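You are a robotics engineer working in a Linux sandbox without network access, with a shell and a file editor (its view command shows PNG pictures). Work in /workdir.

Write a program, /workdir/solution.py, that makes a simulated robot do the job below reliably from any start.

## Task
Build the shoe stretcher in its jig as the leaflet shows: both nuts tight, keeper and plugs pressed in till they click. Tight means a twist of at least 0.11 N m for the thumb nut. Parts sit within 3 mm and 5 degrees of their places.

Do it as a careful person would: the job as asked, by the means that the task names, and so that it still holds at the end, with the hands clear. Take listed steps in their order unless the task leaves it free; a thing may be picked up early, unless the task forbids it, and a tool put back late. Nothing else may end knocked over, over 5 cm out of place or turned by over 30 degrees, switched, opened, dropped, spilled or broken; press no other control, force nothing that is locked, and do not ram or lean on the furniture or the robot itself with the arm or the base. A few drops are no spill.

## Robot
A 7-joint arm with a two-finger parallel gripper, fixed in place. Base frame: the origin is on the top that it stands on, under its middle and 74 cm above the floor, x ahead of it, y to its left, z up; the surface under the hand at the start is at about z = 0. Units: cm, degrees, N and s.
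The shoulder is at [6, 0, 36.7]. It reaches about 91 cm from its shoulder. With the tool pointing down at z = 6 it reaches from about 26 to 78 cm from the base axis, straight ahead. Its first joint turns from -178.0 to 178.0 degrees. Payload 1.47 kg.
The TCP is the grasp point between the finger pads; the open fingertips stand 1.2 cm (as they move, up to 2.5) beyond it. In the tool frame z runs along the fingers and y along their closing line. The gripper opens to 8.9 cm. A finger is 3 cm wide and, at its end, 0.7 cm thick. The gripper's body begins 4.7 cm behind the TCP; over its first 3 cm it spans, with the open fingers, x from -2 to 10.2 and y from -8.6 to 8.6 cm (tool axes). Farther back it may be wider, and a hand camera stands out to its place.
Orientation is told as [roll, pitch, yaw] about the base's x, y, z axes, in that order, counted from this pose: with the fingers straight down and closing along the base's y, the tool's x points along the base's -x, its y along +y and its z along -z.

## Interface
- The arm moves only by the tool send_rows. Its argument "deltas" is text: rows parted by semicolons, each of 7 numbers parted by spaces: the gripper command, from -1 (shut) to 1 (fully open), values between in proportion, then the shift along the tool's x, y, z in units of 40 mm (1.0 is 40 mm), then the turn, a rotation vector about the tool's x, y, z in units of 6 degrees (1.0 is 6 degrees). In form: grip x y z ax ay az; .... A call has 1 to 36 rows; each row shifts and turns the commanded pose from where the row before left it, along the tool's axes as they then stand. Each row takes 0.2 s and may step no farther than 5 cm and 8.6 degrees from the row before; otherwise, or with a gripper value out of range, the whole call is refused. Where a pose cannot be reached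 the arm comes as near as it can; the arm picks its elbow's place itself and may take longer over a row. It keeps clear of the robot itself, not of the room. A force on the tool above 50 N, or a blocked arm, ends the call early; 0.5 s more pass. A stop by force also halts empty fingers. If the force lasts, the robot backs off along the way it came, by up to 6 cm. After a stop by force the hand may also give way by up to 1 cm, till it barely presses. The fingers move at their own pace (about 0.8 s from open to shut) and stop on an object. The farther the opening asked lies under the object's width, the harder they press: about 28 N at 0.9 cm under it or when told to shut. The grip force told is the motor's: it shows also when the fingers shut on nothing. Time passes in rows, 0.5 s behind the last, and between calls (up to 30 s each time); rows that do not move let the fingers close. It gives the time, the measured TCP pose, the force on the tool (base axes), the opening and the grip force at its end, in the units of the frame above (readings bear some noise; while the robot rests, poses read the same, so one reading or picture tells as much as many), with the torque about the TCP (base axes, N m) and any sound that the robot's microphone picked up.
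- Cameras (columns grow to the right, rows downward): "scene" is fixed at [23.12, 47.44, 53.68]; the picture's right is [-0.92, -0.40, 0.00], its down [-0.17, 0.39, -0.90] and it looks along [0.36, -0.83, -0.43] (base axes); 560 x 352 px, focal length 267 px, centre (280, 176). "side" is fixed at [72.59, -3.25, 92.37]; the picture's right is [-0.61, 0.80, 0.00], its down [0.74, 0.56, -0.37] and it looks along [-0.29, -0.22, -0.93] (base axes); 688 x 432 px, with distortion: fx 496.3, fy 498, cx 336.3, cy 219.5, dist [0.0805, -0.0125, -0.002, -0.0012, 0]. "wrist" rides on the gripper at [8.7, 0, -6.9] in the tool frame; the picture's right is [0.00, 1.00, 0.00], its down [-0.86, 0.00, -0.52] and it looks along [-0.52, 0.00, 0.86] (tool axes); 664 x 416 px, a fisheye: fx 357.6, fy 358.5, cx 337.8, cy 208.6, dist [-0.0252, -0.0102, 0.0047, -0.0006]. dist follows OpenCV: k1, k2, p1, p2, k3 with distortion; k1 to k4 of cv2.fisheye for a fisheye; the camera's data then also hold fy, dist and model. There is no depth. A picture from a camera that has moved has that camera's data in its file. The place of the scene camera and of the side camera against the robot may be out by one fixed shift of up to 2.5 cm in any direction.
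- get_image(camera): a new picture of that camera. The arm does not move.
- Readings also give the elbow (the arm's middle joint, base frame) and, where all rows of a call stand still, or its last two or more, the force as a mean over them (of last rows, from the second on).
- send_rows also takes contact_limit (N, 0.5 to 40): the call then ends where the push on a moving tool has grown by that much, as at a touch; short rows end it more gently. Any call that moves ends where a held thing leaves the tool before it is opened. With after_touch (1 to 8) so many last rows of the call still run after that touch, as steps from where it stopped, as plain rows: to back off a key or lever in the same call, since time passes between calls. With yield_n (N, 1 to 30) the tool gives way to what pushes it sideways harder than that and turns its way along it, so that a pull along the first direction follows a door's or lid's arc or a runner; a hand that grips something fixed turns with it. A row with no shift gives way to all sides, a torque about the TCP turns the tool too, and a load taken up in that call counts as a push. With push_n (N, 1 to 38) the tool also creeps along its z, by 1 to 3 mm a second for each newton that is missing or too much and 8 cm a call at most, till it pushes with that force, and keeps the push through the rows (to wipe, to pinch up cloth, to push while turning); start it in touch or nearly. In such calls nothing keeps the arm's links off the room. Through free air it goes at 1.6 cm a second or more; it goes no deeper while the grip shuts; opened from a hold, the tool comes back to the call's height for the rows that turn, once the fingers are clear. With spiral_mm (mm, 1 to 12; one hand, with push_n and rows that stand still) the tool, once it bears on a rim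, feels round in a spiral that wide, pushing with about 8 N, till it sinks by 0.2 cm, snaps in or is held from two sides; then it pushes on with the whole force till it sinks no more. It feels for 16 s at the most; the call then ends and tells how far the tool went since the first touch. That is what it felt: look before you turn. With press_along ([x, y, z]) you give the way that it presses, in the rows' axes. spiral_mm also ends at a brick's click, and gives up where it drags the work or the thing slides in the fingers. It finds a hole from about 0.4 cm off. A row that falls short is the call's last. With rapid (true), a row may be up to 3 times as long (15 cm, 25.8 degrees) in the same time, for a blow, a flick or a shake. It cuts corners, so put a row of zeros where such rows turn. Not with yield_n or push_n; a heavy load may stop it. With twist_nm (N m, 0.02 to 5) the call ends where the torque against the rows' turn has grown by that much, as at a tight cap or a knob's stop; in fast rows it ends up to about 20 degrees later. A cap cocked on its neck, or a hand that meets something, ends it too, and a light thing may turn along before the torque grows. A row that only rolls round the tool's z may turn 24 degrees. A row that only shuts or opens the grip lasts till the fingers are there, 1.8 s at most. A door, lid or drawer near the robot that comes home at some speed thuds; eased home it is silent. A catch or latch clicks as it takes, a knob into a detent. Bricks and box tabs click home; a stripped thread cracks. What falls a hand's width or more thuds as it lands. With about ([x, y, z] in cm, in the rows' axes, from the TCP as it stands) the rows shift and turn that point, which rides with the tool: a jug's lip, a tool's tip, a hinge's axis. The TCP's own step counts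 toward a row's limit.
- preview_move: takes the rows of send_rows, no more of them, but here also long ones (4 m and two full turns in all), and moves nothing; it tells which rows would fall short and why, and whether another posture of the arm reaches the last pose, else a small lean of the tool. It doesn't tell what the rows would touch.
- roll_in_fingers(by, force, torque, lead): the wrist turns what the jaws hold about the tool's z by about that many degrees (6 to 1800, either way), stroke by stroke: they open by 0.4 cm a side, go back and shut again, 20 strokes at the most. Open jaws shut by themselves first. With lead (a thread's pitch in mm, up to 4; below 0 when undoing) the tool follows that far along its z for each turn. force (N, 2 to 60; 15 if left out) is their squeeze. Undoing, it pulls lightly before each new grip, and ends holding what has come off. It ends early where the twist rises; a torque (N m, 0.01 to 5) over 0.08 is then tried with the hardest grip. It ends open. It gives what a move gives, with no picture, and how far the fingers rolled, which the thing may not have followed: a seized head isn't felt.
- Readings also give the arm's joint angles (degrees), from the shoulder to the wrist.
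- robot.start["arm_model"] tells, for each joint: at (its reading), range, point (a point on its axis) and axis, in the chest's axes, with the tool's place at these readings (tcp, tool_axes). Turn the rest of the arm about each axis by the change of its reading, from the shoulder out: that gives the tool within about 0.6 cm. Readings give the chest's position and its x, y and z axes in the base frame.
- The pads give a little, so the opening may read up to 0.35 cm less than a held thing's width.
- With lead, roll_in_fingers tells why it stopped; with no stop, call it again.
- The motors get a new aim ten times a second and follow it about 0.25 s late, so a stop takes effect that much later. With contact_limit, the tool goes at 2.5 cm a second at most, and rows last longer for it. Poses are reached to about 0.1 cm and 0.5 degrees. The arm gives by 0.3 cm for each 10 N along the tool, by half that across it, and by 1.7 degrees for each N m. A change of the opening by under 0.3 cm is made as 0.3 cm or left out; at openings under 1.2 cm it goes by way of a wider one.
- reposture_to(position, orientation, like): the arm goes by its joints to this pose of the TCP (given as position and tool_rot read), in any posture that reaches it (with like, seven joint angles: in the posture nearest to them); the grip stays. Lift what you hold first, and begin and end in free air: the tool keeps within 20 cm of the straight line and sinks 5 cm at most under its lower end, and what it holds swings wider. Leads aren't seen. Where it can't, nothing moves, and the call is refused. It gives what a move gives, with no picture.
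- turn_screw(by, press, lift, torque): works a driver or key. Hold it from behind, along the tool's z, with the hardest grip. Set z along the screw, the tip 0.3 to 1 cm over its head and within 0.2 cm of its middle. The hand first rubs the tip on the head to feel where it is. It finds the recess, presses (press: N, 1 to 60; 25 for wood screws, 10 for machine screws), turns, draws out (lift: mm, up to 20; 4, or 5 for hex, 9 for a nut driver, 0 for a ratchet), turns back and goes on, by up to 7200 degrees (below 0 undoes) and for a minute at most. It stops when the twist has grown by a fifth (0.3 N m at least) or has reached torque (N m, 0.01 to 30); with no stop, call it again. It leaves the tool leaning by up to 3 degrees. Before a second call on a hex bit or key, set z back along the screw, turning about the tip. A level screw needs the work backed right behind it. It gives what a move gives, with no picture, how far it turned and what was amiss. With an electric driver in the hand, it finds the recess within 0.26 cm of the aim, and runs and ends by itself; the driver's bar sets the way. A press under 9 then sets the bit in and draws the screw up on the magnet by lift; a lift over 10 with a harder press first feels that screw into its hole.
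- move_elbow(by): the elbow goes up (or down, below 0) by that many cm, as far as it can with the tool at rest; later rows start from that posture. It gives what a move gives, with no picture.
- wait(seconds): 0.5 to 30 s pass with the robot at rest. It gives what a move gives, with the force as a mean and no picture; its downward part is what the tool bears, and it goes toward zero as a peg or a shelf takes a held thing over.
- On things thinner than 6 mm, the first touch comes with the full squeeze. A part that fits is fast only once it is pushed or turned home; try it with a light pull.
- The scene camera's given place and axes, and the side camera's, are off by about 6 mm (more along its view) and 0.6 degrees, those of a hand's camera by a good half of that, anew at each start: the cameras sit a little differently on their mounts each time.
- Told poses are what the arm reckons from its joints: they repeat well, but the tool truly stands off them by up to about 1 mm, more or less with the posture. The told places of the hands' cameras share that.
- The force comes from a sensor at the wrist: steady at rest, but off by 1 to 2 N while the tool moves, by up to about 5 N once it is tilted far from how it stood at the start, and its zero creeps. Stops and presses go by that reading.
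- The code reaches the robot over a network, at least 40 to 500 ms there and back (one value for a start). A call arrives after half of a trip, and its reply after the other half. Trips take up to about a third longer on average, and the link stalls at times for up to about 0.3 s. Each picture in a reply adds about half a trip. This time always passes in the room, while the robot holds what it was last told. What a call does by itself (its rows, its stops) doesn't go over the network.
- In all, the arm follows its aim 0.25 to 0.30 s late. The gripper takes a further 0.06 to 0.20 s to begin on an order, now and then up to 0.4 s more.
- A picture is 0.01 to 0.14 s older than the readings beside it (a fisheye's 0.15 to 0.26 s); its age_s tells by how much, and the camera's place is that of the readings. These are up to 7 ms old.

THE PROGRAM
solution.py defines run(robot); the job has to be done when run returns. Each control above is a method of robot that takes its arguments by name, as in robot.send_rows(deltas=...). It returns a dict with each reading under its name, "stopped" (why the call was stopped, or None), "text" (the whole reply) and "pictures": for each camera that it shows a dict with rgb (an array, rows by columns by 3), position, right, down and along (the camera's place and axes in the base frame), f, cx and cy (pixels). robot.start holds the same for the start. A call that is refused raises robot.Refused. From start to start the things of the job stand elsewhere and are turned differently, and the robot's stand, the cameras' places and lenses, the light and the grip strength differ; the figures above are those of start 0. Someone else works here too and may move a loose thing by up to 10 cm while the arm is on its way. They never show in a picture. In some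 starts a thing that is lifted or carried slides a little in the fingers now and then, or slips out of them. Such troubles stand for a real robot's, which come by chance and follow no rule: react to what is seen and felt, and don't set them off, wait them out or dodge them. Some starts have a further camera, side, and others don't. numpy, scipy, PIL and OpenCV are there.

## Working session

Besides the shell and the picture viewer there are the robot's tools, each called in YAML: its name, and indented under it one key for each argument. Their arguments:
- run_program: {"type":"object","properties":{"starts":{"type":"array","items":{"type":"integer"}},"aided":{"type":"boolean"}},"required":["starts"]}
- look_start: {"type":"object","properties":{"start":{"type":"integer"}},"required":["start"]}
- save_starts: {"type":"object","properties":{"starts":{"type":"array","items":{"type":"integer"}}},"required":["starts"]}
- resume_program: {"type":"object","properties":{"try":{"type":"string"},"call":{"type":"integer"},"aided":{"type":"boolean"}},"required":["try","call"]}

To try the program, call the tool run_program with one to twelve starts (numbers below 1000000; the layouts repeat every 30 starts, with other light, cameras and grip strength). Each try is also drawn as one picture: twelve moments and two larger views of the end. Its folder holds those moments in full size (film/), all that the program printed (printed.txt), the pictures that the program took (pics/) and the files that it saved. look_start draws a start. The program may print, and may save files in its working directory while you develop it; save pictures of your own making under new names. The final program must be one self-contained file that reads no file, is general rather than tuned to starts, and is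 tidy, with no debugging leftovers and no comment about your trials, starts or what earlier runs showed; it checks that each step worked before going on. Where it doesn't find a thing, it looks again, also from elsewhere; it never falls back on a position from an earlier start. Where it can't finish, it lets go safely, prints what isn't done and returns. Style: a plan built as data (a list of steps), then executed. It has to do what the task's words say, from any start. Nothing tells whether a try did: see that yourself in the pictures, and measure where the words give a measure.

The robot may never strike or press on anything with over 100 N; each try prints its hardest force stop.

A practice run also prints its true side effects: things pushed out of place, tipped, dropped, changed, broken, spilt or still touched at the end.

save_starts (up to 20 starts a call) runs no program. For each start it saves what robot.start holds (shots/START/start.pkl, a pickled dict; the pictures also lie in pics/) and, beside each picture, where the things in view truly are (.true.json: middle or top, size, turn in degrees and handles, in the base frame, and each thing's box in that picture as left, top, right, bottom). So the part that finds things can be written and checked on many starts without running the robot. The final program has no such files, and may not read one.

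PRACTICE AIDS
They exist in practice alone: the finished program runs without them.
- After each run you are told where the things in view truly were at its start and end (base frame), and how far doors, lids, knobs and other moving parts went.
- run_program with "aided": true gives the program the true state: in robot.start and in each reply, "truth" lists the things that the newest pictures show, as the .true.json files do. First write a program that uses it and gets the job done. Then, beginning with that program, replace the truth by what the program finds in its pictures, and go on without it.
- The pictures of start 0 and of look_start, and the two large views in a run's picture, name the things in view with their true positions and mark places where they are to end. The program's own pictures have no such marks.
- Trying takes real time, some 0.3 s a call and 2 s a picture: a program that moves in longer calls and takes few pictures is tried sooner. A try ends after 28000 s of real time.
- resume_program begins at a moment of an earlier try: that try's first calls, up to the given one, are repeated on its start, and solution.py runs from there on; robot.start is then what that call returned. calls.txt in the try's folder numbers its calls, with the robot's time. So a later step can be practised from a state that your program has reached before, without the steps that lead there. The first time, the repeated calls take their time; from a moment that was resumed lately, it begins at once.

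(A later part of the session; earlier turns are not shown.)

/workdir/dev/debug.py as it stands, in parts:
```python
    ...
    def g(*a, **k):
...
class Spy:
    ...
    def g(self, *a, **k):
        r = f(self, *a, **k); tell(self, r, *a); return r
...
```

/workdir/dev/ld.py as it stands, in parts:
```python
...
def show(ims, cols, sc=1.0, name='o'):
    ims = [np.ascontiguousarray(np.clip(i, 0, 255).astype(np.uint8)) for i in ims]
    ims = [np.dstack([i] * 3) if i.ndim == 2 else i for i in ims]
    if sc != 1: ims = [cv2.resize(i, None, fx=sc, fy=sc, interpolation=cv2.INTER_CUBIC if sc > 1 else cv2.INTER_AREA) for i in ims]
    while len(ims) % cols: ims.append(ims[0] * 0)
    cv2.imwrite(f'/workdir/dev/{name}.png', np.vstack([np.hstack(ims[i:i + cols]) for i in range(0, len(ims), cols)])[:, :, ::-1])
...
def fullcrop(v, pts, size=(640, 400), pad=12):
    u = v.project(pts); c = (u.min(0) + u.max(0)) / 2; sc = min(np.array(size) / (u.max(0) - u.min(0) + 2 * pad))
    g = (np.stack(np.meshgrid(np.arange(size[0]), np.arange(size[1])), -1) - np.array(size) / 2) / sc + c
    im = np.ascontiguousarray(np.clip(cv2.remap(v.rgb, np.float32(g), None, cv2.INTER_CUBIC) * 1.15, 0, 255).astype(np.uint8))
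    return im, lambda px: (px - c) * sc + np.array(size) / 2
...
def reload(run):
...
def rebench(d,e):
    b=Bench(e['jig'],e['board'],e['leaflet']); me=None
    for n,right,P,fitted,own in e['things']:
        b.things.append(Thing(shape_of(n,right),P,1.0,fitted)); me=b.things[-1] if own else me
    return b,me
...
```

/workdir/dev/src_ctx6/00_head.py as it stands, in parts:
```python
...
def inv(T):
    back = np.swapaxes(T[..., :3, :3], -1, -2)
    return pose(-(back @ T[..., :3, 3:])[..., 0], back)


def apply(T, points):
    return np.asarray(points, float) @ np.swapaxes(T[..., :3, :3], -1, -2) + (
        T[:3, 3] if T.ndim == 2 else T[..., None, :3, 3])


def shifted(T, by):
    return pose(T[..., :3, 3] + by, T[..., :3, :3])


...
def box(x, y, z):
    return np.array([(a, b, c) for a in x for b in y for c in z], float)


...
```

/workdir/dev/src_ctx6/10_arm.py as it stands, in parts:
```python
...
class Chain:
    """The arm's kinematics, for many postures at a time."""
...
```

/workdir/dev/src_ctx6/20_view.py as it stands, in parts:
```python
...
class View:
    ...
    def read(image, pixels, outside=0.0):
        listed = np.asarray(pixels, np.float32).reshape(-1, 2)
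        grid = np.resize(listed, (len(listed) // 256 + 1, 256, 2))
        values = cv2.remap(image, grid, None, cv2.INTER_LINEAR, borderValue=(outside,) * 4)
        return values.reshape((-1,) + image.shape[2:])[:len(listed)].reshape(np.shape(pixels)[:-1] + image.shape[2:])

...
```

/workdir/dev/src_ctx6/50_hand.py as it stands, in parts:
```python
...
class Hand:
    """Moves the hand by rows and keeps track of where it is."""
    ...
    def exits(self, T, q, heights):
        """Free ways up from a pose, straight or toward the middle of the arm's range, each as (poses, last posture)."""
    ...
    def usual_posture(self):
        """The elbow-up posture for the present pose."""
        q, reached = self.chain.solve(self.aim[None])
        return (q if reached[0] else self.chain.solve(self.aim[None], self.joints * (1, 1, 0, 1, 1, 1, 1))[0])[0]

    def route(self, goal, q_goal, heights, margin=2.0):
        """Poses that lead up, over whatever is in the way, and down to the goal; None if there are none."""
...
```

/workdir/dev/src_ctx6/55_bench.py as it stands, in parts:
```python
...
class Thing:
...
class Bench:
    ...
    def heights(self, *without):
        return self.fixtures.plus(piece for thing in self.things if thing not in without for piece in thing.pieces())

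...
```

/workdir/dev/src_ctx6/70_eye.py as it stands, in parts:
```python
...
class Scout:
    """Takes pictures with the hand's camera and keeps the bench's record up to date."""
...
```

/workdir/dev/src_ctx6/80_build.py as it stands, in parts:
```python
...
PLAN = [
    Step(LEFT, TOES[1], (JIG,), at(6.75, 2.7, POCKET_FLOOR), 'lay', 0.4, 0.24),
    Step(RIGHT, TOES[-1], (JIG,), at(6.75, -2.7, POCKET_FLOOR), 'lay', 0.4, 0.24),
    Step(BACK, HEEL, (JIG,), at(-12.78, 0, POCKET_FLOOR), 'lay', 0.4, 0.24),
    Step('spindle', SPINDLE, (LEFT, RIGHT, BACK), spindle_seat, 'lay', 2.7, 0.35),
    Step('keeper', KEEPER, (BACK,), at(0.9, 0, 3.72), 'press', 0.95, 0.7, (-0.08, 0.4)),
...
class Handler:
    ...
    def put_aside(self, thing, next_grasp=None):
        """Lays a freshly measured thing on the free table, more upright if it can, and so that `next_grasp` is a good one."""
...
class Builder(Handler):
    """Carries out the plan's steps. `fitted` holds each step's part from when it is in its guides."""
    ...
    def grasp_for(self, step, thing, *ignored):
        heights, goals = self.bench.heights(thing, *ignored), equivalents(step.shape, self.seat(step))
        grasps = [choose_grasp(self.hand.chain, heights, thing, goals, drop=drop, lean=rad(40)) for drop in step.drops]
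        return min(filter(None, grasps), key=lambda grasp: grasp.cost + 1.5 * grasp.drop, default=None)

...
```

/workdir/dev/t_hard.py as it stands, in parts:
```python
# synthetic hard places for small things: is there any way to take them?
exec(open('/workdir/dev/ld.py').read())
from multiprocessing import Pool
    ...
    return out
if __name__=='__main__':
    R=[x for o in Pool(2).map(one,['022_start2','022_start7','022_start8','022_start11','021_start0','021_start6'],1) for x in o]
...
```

```bash
cd /workdir/dev; cat > t_route.py <<'EOF'
# t_route.py RUN,view,step : why is there no route from the pick to the put
exec(open('/workdir/dev/ld.py').read())
def mock(d,b):
    B=Builder.__new__(Builder); h=B.hand=Hand.__new__(Hand); h.chain=Chain(d['arm']); h.bumps=[]; h.load=np.zeros((0,3)); h.opening=8.89; h.gripped=0
    B.scout=Scout(h); B.scout.bench=b; B.fitted={}; B.troubled=[]; return B,h
def holding(B,th,g):
    h=B.hand; h.aim=h.pose=shifted(g.pick,2*Z); h.joints=g.q_pick; h.opening=h.gripped=g.grip.width; h.load=apply(inv(g.pick)@th.pose,th.shape.points)
def explain(h,goal,q,H):
    qn=h.usual_posture(); s=h.exits(h.aim,qn,H); e=h.exits(goal,q,H)
    print('q',np.degrees(qn).round(),'->',np.degrees(q).round(),'from',h.aim[:3,3],'to',goal[:3,3])
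    print('starts',[(w[-1][:3,3]-h.aim[:3,3]).round().tolist() for w,_ in s]); print('ends',[(w[-1][:3,3]-goal[:3,3]).round().tolist() for w,_ in e])
    t=time.time(); r=h.route(goal,q,H); print('route',r and len(r),'%.1fs'%(time.time()-t))
if __name__=='__main__':
  for a in sys.argv[1:]:
    run,k,st=a.split(','); vs,d=reload(run); e=[e for e in d['events'] if e['name']=='inspect' and e['view']==int(k)][0]
    b,me=rebench(d,e); B,h=mock(d,b)
    if st!='aside': g=B.grasp_for(PLAN[int(st)],me); lift=PLAN[int(st)].entry+1.6
    else:
        B.take=lambda th,gr:setattr(B,'g',gr); B.set_down=lambda *a:None; B.put_aside(me,lambda goal:B.grasp_for(PLAN[0],Thing(me.shape,goal),me)); g=B.g; lift=1.8
    holding(B,me,g); explain(h,shifted(g.put,Z*lift),g.q_put,b.heights(me))
EOF
./iv 023_start14 heel | head -3; ./iv 023_start9 'toe half' | head -3; ./lg 023_start9 '> do' 26 260 | tail -14
```

```text
v24 True <heel block [27.66 -7.6  -0.01] y110.1 t0.0 s5.78> TRUE heel block d[-0.1  -0.06 -0.03] dyaw 0.0 tilt 0
v29 True <heel block [27.7  -7.6  -0.01] y110.6 t0.0 s5.64> TRUE heel block d[ 0.   -0.09 -0.03] dyaw 0.6 tilt 0
v34 True <heel block [27.66 -7.64 -0.01] y109.6 t0.0 s5.57> TRUE heel block d[-0.04 -0.05 -0.03] dyaw -0.4 tilt 0
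v10 True <toe half [-33.65   5.74   0.  ] y91.6 t0.0 s5.09> TRUE toe half d[ 0.04 -0.09 -0.05] dyaw 1.0 tilt 0
v15 True <toe half [-33.57   5.86   0.01] y90.1 t0.0 s5.21> TRUE toe half d[ 0.02  0.03 -0.04] dyaw -0.6 tilt 0
v18 True <toe half [ 18.82 -20.89   0.  ] y-29.8 t0.0 s5.90> TRUE toe half d[-0.04 -0.03 -0.05] dyaw 0.5 tilt 0
  < inspect True <toe half [-33.65   5.74   0.  ] y91.6 t0.0 s5.09> TRUE toe half d[ 0.04 -0.09 -0.05] dyaw 1.0 tilt 0
  < choose_grasp None
  < choose_grasp None
  > put_aside  <toe half [-33.65   5.74   0.  ] y91.6 t0.0 s5.09>  [call 36, t 86]
    < choose_grasp <grasp c4.81 w0.4 open 1.8/1.8 lean 25/25 q[ 98.  29.   0. 157. -33. -30.  -7.]>
    < choose_grasp <grasp c1.29 w3.6 open 5.0/5.0 lean 0/0 q[  4.  27.   0. 143.   0.   9.  34.]>
    > take  <toe half [-33.65   5.74   0.  ] y91.6 t0.0 s5.09>  [call 36, t 86]
      fit toe half (v12) moved [-0.    0.21 -0.01] [-0.05 -0.02  0.02] agreed 0.88 -> [-33.65   5.95  -0.  ] y91.6 t0.1 T toe half d[ 0.04  0.12 -0.05] dyaw 1.0 tilt 0
      #42 send_rows {'contact_limit': 6} p[-9.09, 35.63, 5.71] q[101  29  -4 155 -37 -30  -2] F[-0.1, 0.9, 0.1] M[-0.07, 0.02, 0.04] w1.84  
    > set_down    1.82 [call 44, t 104]
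      TROUBLE no free way for the hand
    TROUBLE no free way for the hand
  TROUBLE no free way for the hand
> recover  [call 44, t 104]
```

```bash
cd /workdir/dev; export OMP_NUM_THREADS=1; timeout 300 python t_route.py 023_start14,24,2 023_start9,10,aside 023_start9,15,aside
```

```text
q [ 49.  12.   0. 158.  21.  35.   9.] -> [ 76.  43.   0. 110.  66.   6. 102.] from [18.436 18.764  6.589] to [24.428 56.824  7.828]
starts []
ends [[-2.0, -8.0, 4.0], [-2.0, -8.0, 13.0], [-2.0, -8.0, 28.0], [0.0, 0.0, 0.0], [0.0, 0.0, 4.0], [0.0, 0.0, 8.0], [0.0, 0.0, 13.0], [0.0, 0.0, 20.0], [0.0, 0.0, 28.0], [0.0, 0.0, 36.0], [-2.0, -8.0, 4.0], [-2.0, -8.0, 6.0], [-2.0, -8.0, 8.0], [-2.0, -8.0, 13.0], [-2.0, -8.0, 20.0], [-2.0, -8.0, 30.0]]
route None 0.1s
q [ 118.   19.    0.  143.  118.    9. -135.] -> [ -8.  29.   0. 153. -21. -27.  -2.] from [-9.676 35.736  7.626] to [47.785  0.535  7.75 ]
starts []
ends [[0.0, 0.0, 0.0], [0.0, 0.0, 4.0], [0.0, 0.0, 8.0], [0.0, 0.0, 13.0], [8.0, 0.0, 30.0]]
route None 0.1s
q [ 97.  24.   0. 158. -36. -27.  -3.] -> [ -9.  30.   0. 154. -21. -28.  -3.] from [-9.047 35.373  7.759] to [47.304  0.406  7.518]
starts [[-3.0, 7.0, 4.0]]
ends [[0.0, 0.0, 0.0], [0.0, 0.0, 4.0], [0.0, 0.0, 8.0], [0.0, 0.0, 13.0], [8.0, 0.0, 13.0]]
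route 38 0.0s
```

View /workdir/runs/023_start14/film.png

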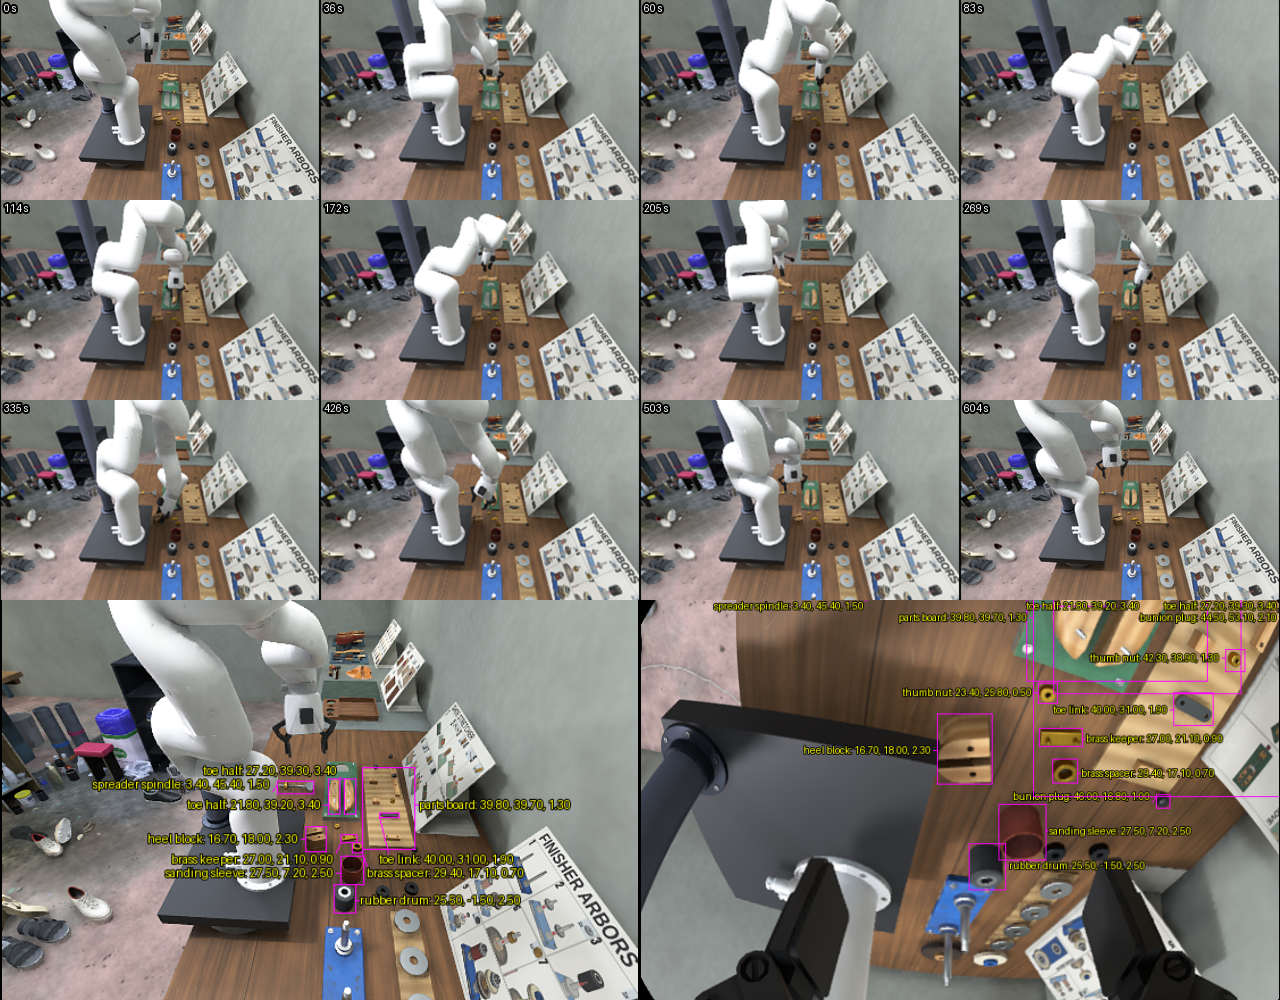

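```bash
cd /workdir/dev; ./iv 023_start3 plug | head -30 | cut -c1-200; ./lg 023_start3 'do *left front' 400 200 | grep 'notice_small' | head -30
```

```text
v65 True <plug [33.77 18.6   0.  ] y-173.2 t0.0 s0.90> TRUE bunion plug d[ 0.03 -0.02  0.  ] dyaw -26.4 tilt 0
v71 True <plug [-6.59  8.61  0.  ] y176.1 t0.0 s0.77> TRUE bunion plug d[ 0.02 -0.01  0.  ] dyaw 80.0 tilt 0
v77 False <plug [ 2.68 21.02  2.17] y-90.9 t93.0 s0.67> TRUE bunion plug d[-0.1   1.79  1.02] dyaw 79.0 tilt 151
v80 True <plug [-18.66  11.3    1.98] y3.0 t171.1 s0.88> TRUE bunion plug d[-0.07 -0.03 -0.  ] dyaw 8.9 tilt 171
v83 True <plug [-15.97 -24.21   1.01] y-93.8 t93.0 s0.89> TRUE bunion plug d[-0.   -0.02 -0.04] dyaw 73.1 tilt 93
v94 True <plug [  8.6  -25.56   1.01] y-75.2 t93.1 s0.87> TRUE bunion plug d[-0.05  0.02 -0.04] dyaw -90.3 tilt 93
v97 True <plug [ -9.65 -24.8    0.  ] y179.9 t0.0 s0.88> TRUE bunion plug d[-0.06  0.09  0.  ] dyaw -159.2 tilt 0
v103 False <plug [10.02 -1.35  4.23] y-111.8 t93.0 s0.48> TRUE toe link d[ 2.05  0.45 -0.02] dyaw -112.9 tilt 0
v109 False <plug [ 2.4  23.11  1.81] y-97.2 t143.0 s0.70> TRUE bunion plug d[ 0.12  0.11 -0.09] dyaw 72.7 tilt 151
v117 False <plug [-3.95  1.88  5.98] y119.0 t93.0 s0.65> TRUE spreader spindle d[-6.19 -1.11  1.32] dyaw 118.9 tilt 0
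v120 False <plug [2.41 0.   5.88] y23.5 t171.0 s0.62> TRUE bunion plug d[ 1.57 -2.13 -0.61] dyaw -76.6 tilt 0
v123 False <plug [2.03 0.01 5.88] y175.3 t171.0 s0.65> TRUE bunion plug d[ 1.55  2.21 -0.7 ] dyaw -75.8 tilt 1
v128 False <plug [10.22 -0.95  4.83] y-91.3 t93.0 s0.46> TRUE toe link d[ 2.2  -0.02  0.57] dyaw -92.4 tilt 0
v143 False <plug [14.42 -6.79  2.42] y-136.7 t93.0 s0.68> TRUE thumb nut d[-2.69  3.95 -2.53] dyaw 97.2 tilt 0
v151 False <plug [ 2.89 24.24  1.16] y-62.2 t51.0 s0.82> TRUE bunion plug d[-0.66  0.27  0.69] dyaw 107.7 tilt 151
v154 False <plug [13.44  1.23  5.38] y140.3 t93.0 s0.55> TRUE toe link d[-1.76 -0.55  1.12] dyaw 139.2 tilt 0
v157 False <plug [10.57 -1.08  4.1 ] y85.1 t51.0 s0.64> TRUE toe link d[1.81 0.33 0.53] dyaw 84.0 tilt 0
v157 False <plug [-30.5   39.42   1.97] y-14.3 t143.0 s0.42> TRUE leaflet d[ 31.74  -5.22 -12.13] dyaw -14.5 tilt 0
v169 False <plug [ 1.57 -1.16  4.61] y-123.5 t93.0 s0.43> TRUE bunion plug d[ 1.72 -1.86 -0.94] dyaw 136.4 tilt 0
v172 False <plug [11.21 -1.11  3.83] y-56.6 t92.9 s0.40> TRUE toe link d[ 1.78  0.31 -0.42] dyaw -57.7 tilt 0
v175 False <plug [ 8.55 -0.18  3.17] y176.0 t0.0 s0.52> TRUE bunion plug d[ 0.49  2.81 -0.03] dyaw -118.1 tilt 2
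v178 False <plug [2.08 0.86 3.72] y-87.6 t50.9 s0.61> TRUE bunion plug d[ 1.63  2.12 -1.25] dyaw 21.3 tilt 1
v181 False <plug [10.57 -0.02  4.47] y7.4 t171.0 s0.49> TRUE toe link d[ 2.03  0.07 -0.71] dyaw 6.3 tilt 0
v184 False <plug [ 2.85 23.22  2.89] y-93.9 t171.0 s0.72> TRUE bunion plug d[-0.26  0.44  0.8 ] dyaw 76.0 tilt 151
v184 False <plug [-30.63  39.56   1.77] y-24.1 t143.0 s0.45> TRUE leaflet d[ 31.84  -5.47 -12.33] dyaw -24.3 tilt 0
v195 False <plug [-3.69  1.82  5.59] y116.8 t93.0 s0.55> TRUE spreader spindle d[-6.42 -1.02  0.94] dyaw 116.6 tilt 0
v200 False <plug [13.33  1.1   5.18] y142.3 t93.0 s0.55> TRUE toe link d[-1.68 -0.45  0.93] dyaw 141.1 tilt 0
v203 False <plug [ 2.32 23.18  1.12] y10.6 t51.0 s0.80> TRUE bunion plug d[-0.49  0.49  0.65] dyaw -179.5 tilt 151
v206 False <plug [10.48  1.01  4.1 ] y-80.9 t51.0 s0.63> TRUE toe link d[ 1.83 -0.21  0.53] dyaw -82.0 tilt 0
v213 False <plug [17.26 -3.25  1.87] y-106.5 t51.0 s0.60> TRUE thumb nut d[-4.59  1.84 -2.4 ] dyaw 127.4 tilt 0
  notice_small + <keeper [4.33 2.   6.38] y-83.6 t52.9 s0.42>  TRUE bunion plug d[-0.66  0.86  1.28] dyaw 25.3 tilt 3
  notice_small - <keeper [4.33 2.   6.38] y-83.6 t52.9 s0.42>
  notice_small + <plug [10.02 -1.35  4.23] y-111.8 t93.0 s0.48>  TRUE toe link d[ 2.05  0.45 -0.02] dyaw -112.9 tilt 0
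  notice_small + <plug [  9.4  -24.66   0.79] y-17.4 t93.0 s0.66>  TRUE bunion plug d[-0.15 -0.21 -0.26] dyaw -32.5 tilt 93
  notice_small + <plug [ 2.4  23.11  1.81] y-97.2 t143.0 s0.70>  TRUE bunion plug d[ 0.12  0.11 -0.09] dyaw 72.7 tilt 151
  notice_small + <spacer [ 6.61 -0.09  5.07] y179.6 t0.0 s0.51>  TRUE bunion plug d[-2.77 -2.09  0.25] dyaw 79.5 tilt 0
  notice_small + <knurled nut [ 2.33 24.49 -0.18] y-175.7 t0.0 s0.40>  TRUE bunion plug d[ 0.26 -0.67 -0.58] dyaw -5.9 tilt 151
  notice_small + <plug [-3.95  1.88  5.98] y119.0 t93.0 s0.65>  TRUE spreader spindle d[-6.19 -1.11  1.32] dyaw 118.9 tilt 0
  notice_small + <plug [2.41 0.   5.88] y23.5 t171.0 s0.62>  TRUE bunion plug d[ 1.57 -2.13 -0.61] dyaw -76.6 tilt 0
    notice_small - <spacer [ 6.61 -0.09  5.07] y179.6 t0.0 s0.51>
  notice_small + <plug [2.03 0.01 5.88] y175.3 t171.0 s0.65>  TRUE bunion plug d[ 1.55  2.21 -0.7 ] dyaw -75.8 tilt 1
  notice_small + <plug [10.22 -0.95  4.83] y-91.3 t93.0 s0.46>  TRUE toe link d[ 2.2  -0.02  0.57] dyaw -92.4 tilt 0
  notice_small + <plug [14.42 -6.79  2.42] y-136.7 t93.0 s0.68>  TRUE thumb nut d[-2.69  3.95 -2.53] dyaw 97.2 tilt 0
  notice_small + <plug [ 2.89 24.24  1.16] y-62.2 t51.0 s0.82>  TRUE bunion plug d[-0.66  0.27  0.69] dyaw 107.7 tilt 151
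  notice_small + <plug [10.06 -1.04  4.83] y-96.3 t93.0 s0.42>  TRUE toe link d[2.27 0.08 0.58] dyaw -97.4 tilt 0
  notice_small + <plug [13.44  1.23  5.38] y140.3 t93.0 s0.55>  TRUE toe link d[-1.76 -0.55  1.12] dyaw 139.2 tilt 0
    notice_small - <knurled nut [ 2.33 24.49 -0.18] y-175.7 t0.0 s0.40>
  notice_small + <knurled nut [ 2.59 24.7  -0.13] y178.8 t0.0 s0.45>  TRUE bunion plug d[ 0.   -0.89 -0.53] dyaw -11.4 tilt 151
    notice_small - <plug [10.06 -1.04  4.83] y-96.3 t93.0 s0.42>
  notice_small + <plug [10.57 -1.08  4.1 ] y85.1 t51.0 s0.64>  TRUE toe link d[1.81 0.33 0.53] dyaw 84.0 tilt 0
  notice_small + <plug [-30.5   39.42   1.97] y-14.3 t143.0 s0.42>  TRUE leaflet d[ 31.74  -5.22 -12.13] dyaw -14.5 tilt 0
  notice_small + <plug [ 1.57 -1.16  4.61] y-123.5 t93.0 s0.43>  TRUE bunion plug d[ 1.72 -1.86 -0.94] dyaw 136.4 tilt 0
  notice_small + <plug [11.21 -1.11  3.83] y-56.6 t92.9 s0.40>  TRUE toe link d[ 1.78  0.31 -0.42] dyaw -57.7 tilt 0
  notice_small + <plug [2.08 0.86 3.72] y-87.6 t50.9 s0.61>  TRUE bunion plug d[ 1.63  2.12 -1.25] dyaw 21.3 tilt 1
  notice_small + <plug [ 8.55 -0.18  3.17] y176.0 t0.0 s0.52>  TRUE bunion plug d[ 0.49  2.81 -0.03] dyaw -118.1 tilt 2
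  notice_small + <plug [10.57 -0.02  4.47] y7.4 t171.0 s0.49>  TRUE toe link d[ 2.03  0.07 -0.71] dyaw 6.3 tilt 0
  notice_small + <plug [2.02 0.9  3.71] y-80.6 t51.0 s0.64>  TRUE bunion plug d[ 1.59  2.08 -1.26] dyaw 28.3 tilt 1
  notice_small + <plug [ 2.85 23.22  2.89] y-93.9 t171.0 s0.72>  TRUE bunion plug d[-0.26  0.44  0.8 ] dyaw 76.0 tilt 151
    notice_small - <knurled nut [ 2.59 24.7  -0.13] y178.8 t0.0 s0.45>
  notice_small + <keeper [4.47 0.36 4.98] y-82.9 t0.0 s0.62>  TRUE bunion plug d[-0.73  1.85  0.2 ] dyaw 26.0 tilt 1
```

```bash
cd /workdir/dev; export OMP_NUM_THREADS=1; cat > t_x.py <<'EOF'
exec(open('/workdir/dev/ld.py').read())
vs,d=reload('023_start3'); ims=[]
for k in (77,78,109,110,151,152,184,185,203,204,5,2):
    v=vs[k]; c=np.array([43.4,-48.3,1.1]); ims.append(fullcrop(v,c+box((-3.5,3.5),(-3.5,3.5),(-1,1)),(260,260),2)[0]); print(k,v.eye-c, apply(inv(d['jig']),v.eye))
print(apply(inv(d['jig']),c),inv(d['jig'])@d['board'],inv(d['jig'])@d['leaflet'])
show(ims,4)
EOF
python t_x.py; cat t_cand.py
```

```text
77 [ 6.698 12.847  9.233] [-4.079 10.953 10.333]
78 [-11.516   8.329   9.256] [14.124 15.509 10.356]
109 [ 6.876 11.45   7.902] [-4.26  12.349  9.002]
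110 [-13.481   8.16    9.562] [16.089 15.682 10.662]
151 [ 2.874 13.496  9.27 ] [-0.254 10.312 10.37 ]
152 [-16.117   4.818  10.861] [18.718 19.03  11.961]
184 [9.351 9.699 8.676] [-6.739 14.095  9.776]
185 [-13.909   8.458  10.384] [16.518 15.385 11.484]
203 [ 3.004 13.227  9.137] [-0.385 10.58  10.237]
204 [-15.915   4.761  10.745] [18.517 19.086 11.845]
5 [-22.687  15.803  41.661] [25.312  8.058 42.761]
2 [ 5.651 35.708 41.661] [ -2.984 -11.906  42.761]
[ 2.591 23.814  1.1  ] [[ 1.    -0.001 -0.     6.768]
 [ 0.001  1.     0.    16.201]
 [ 0.    -0.     1.    -0.01 ]
 [ 0.     0.     0.     1.   ]] [[ 1.    -0.001 -0.     0.899]
 [ 0.001  1.    -0.    24.899]
 [ 0.     0.     1.     0.001]
 [ 0.     0.     0.     1.   ]]
exec(open('/workdir/dev/ld.py').read())
import inspect as I
src=open('/workdir/dev/src/45_find.py').read(); src=src[src.index('def find_small'):src.index('def silhouette')]
src=src.replace("if sinks < 0.6 else []","if sinks < 0.6 else []; CANDS.append((gain,shape,T,agreed,gains[k],sharp.gain(shape,T),contours(shape,T,views,scene.heights),floats-sinks,rests[k]))")
CANDS=[]; exec(src); ims=[]
for a in sys.argv[1:]:
    run,k=a.split(','); k=int(k); vs,d=reload(run); e=[e for e in d['events'] if e['name']=='inspect' and e['view']==k][0]
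    b,me=rebench(d,e); views=vs[k:k+2]; CANDS.clear(); col=me.shape.colour
    r=find_small(SMALL[col],me.middle,views,b.scene(col),fine=True); print(a)
    for c in sorted(CANDS,key=lambda c:-c[0])[:7]: print('  %.2f %s tilt %.0f at %s agreed %.2f coarse %.2f sharp %.2f cont %.2f unsup %.2f rest %d'%(c[0],c[1].name,np.degrees(tilt_of(c[2])),apply(inv(b.jig)@c[2],c[1].centre).round(2),*c[3:]))
    for v in views: ims+=tile(v,r[0] or me.shape,r[1] if r[0] else me.pose,2.6,160)
    P=Patches(views,col,me.middle,me.shape.size,0.07,b.scene(col))
    ims+=[cv2.resize(np.dstack([c[0]*127+128]*3),(160,160)) for c in P.cuts]+[ims[0]*0]*(2-len(P.cuts))
show(ims,6,1.3)
if len(sys.argv)==2:
    ims=[]
    for c in sorted(CANDS,key=lambda c:-c[0])[:3]:
        for v in views:
            im,to=fullcrop(v,me.middle+box((-1.3,1.3),(-1.3,1.3),(-1,1)),(260,260),2); ims.append(draw(im,to,v,c[1],c[2]))
    ims+=[cv2.resize(np.dstack([c[0]*127+128]*3),(260,260)) for c in P.cuts]
    print([t for t in views[0].raw['truth'] if np.linalg.norm(me.middle-t['centre'])<2], apply(inv(b.jig),[t['centre'] for t in views[0].raw['truth'] if np.linalg.norm(me.middle-t['centre'])<2]))
    show(ims,4)
```

View /workdir/dev/o.png

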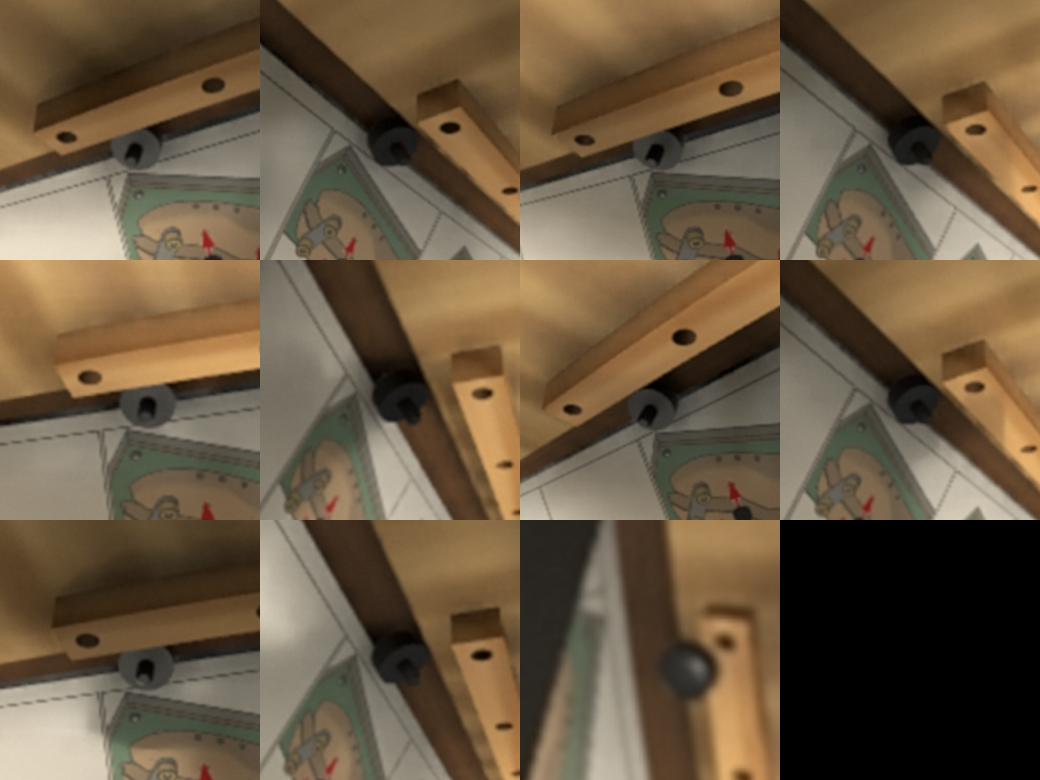

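```bash
cd /workdir/dev; export OMP_NUM_THREADS=1; timeout 300 python t_cand.py 023_start3,77 023_start3,109 023_start3,151 023_start3,184 023_start3,203
```

```text
023_start3,77
  3.01 knurled nut tilt 0 at [ 2.23 24.21  1.93] agreed 0.28 coarse 2.93 sharp 3.87 cont -2.69 unsup 0.34 rest 1
  2.09 plug tilt 82 at [ 2.95 23.74  1.03] agreed 0.38 coarse 2.27 sharp 1.77 cont 0.71 unsup 0.00 rest 0
  2.08 plug tilt 68 at [ 2.93 23.82  0.94] agreed 0.45 coarse 2.26 sharp 1.65 cont 0.99 unsup 0.00 rest 0
  2.07 plug tilt 33 at [ 2.73 23.89  1.15] agreed 0.36 coarse 2.31 sharp 1.96 cont 0.01 unsup 0.00 rest 0
  2.00 plug tilt 0 at [ 2.73 23.87  1.27] agreed 0.30 coarse 2.25 sharp 1.89 cont -0.59 unsup 0.00 rest 1
  1.98 plug tilt 143 at [ 2.75 23.97  1.09] agreed 0.32 coarse 2.19 sharp 2.00 cont -0.71 unsup 0.00 rest 1
  1.93 plug tilt 180 at [ 2.78 23.86  1.09] agreed 0.32 coarse 2.10 sharp 1.93 cont -0.66 unsup 0.00 rest 1
023_start3,109
  5.68 knurled nut tilt 0 at [ 2.26 25.28  1.17] agreed 0.27 coarse 6.53 sharp 6.14 cont -1.25 unsup 0.36 rest 1
  2.56 plug tilt 93 at [ 2.6  24.85  0.63] agreed 0.26 coarse 2.56 sharp 2.27 cont 1.05 unsup -0.21 rest 1
  2.25 plug tilt 127 at [ 2.43 24.33  1.  ] agreed 0.30 coarse 2.66 sharp 2.49 cont -1.11 unsup 0.00 rest 0
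  2.16 plug tilt 143 at [ 2.63 24.71  0.74] agreed 0.25 coarse 2.63 sharp 2.37 cont -1.27 unsup -0.00 rest 1
  2.01 plug tilt 51 at [ 2.74 24.81  0.64] agreed 0.24 coarse 2.62 sharp 2.30 cont -0.71 unsup -0.25 rest 1
  1.94 plug tilt 143 at [ 2.51 24.66  0.65] agreed 0.25 coarse 2.59 sharp 2.31 cont -1.50 unsup -0.09 rest 1
  1.90 plug tilt 180 at [ 2.53 24.58  0.68] agreed 0.25 coarse 2.57 sharp 2.28 cont -1.87 unsup 0.00 rest 1
023_start3,151
  3.50 knurled nut tilt 0 at [ 2.75 24.71  1.55] agreed 0.36 coarse 3.75 sharp 3.82 cont -2.09 unsup 0.00 rest 1
  2.11 plug tilt 143 at [ 2.84 24.64  0.8 ] agreed 0.37 coarse 2.38 sharp 2.11 cont -0.70 unsup 0.00 rest 1
  2.05 plug tilt 57 at [ 2.88 24.56  0.85] agreed 0.37 coarse 2.38 sharp 2.11 cont -0.37 unsup -0.06 rest 0
  2.03 plug tilt 93 at [ 2.98 24.59  0.84] agreed 0.33 coarse 2.36 sharp 1.99 cont -0.51 unsup -0.00 rest 1
  1.97 plug tilt 171 at [ 2.77 24.43  0.79] agreed 0.35 coarse 2.35 sharp 2.04 cont -0.79 unsup 0.04 rest 1
  1.96 plug tilt 51 at [ 2.87 24.57  0.81] agreed 0.36 coarse 2.35 sharp 2.06 cont -0.78 unsup -0.08 rest 1
  1.87 plug tilt 180 at [ 2.74 24.59  0.62] agreed 0.34 coarse 2.30 sharp 1.96 cont -0.98 unsup 0.00 rest 1
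023_start3,184
  6.15 knurled nut tilt 0 at [ 2.58 24.93  0.98] agreed 0.31 coarse 6.52 sharp 6.01 cont 0.10 unsup 0.18 rest 1
  3.81 plug tilt 143 at [ 2.62 24.    0.71] agreed 0.52 coarse 2.73 sharp 2.31 cont 4.24 unsup -0.03 rest 1
  3.33 plug tilt 51 at [ 2.61 23.9   0.83] agreed 0.51 coarse 2.70 sharp 2.33 cont 2.70 unsup -0.06 rest 1
  3.29 plug tilt 93 at [ 2.75 23.96  0.78] agreed 0.51 coarse 2.69 sharp 2.27 cont 2.71 unsup -0.05 rest 1
  2.99 plug tilt 133 at [ 2.61 24.    0.75] agreed 0.49 coarse 2.69 sharp 2.32 cont 1.89 unsup -0.03 rest 0
  2.90 plug tilt 171 at [ 2.66 23.99  0.68] agreed 0.42 coarse 2.70 sharp 2.27 cont 1.36 unsup 0.00 rest 1
  2.48 plug tilt 180 at [ 2.64 23.97  0.66] agreed 0.45 coarse 2.68 sharp 2.21 cont 0.10 unsup 0.00 rest 1
023_start3,203
  4.01 knurled nut tilt 0 at [ 2.31 25.02  1.38] agreed 0.28 coarse 4.86 sharp 4.91 cont -2.02 unsup 0.58 rest 1
  2.29 plug tilt 51 at [ 2.95 24.4   1.03] agreed 0.34 coarse 2.50 sharp 2.20 cont -0.34 unsup 0.00 rest 1
  2.20 plug tilt 143 at [ 2.84 24.68  0.86] agreed 0.32 coarse 2.53 sharp 2.18 cont -0.59 unsup 0.00 rest 1
  2.14 plug tilt 93 at [ 2.95 24.65  0.91] agreed 0.33 coarse 2.46 sharp 2.09 cont -0.47 unsup 0.00 rest 1
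  2.07 plug tilt 180 at [ 2.78 24.62  0.62] agreed 0.30 coarse 2.44 sharp 1.95 cont -0.23 unsup 0.00 rest 1
  2.07 plug tilt 54 at [ 2.91 24.38  1.  ] agreed 0.32 coarse 2.52 sharp 2.20 cont -0.74 unsup 0.00 rest 0
  2.01 plug tilt 171 at [ 2.82 24.46  0.81] agreed 0.29 coarse 2.47 sharp 2.08 cont -0.64 unsup 0.06 rest 1
```

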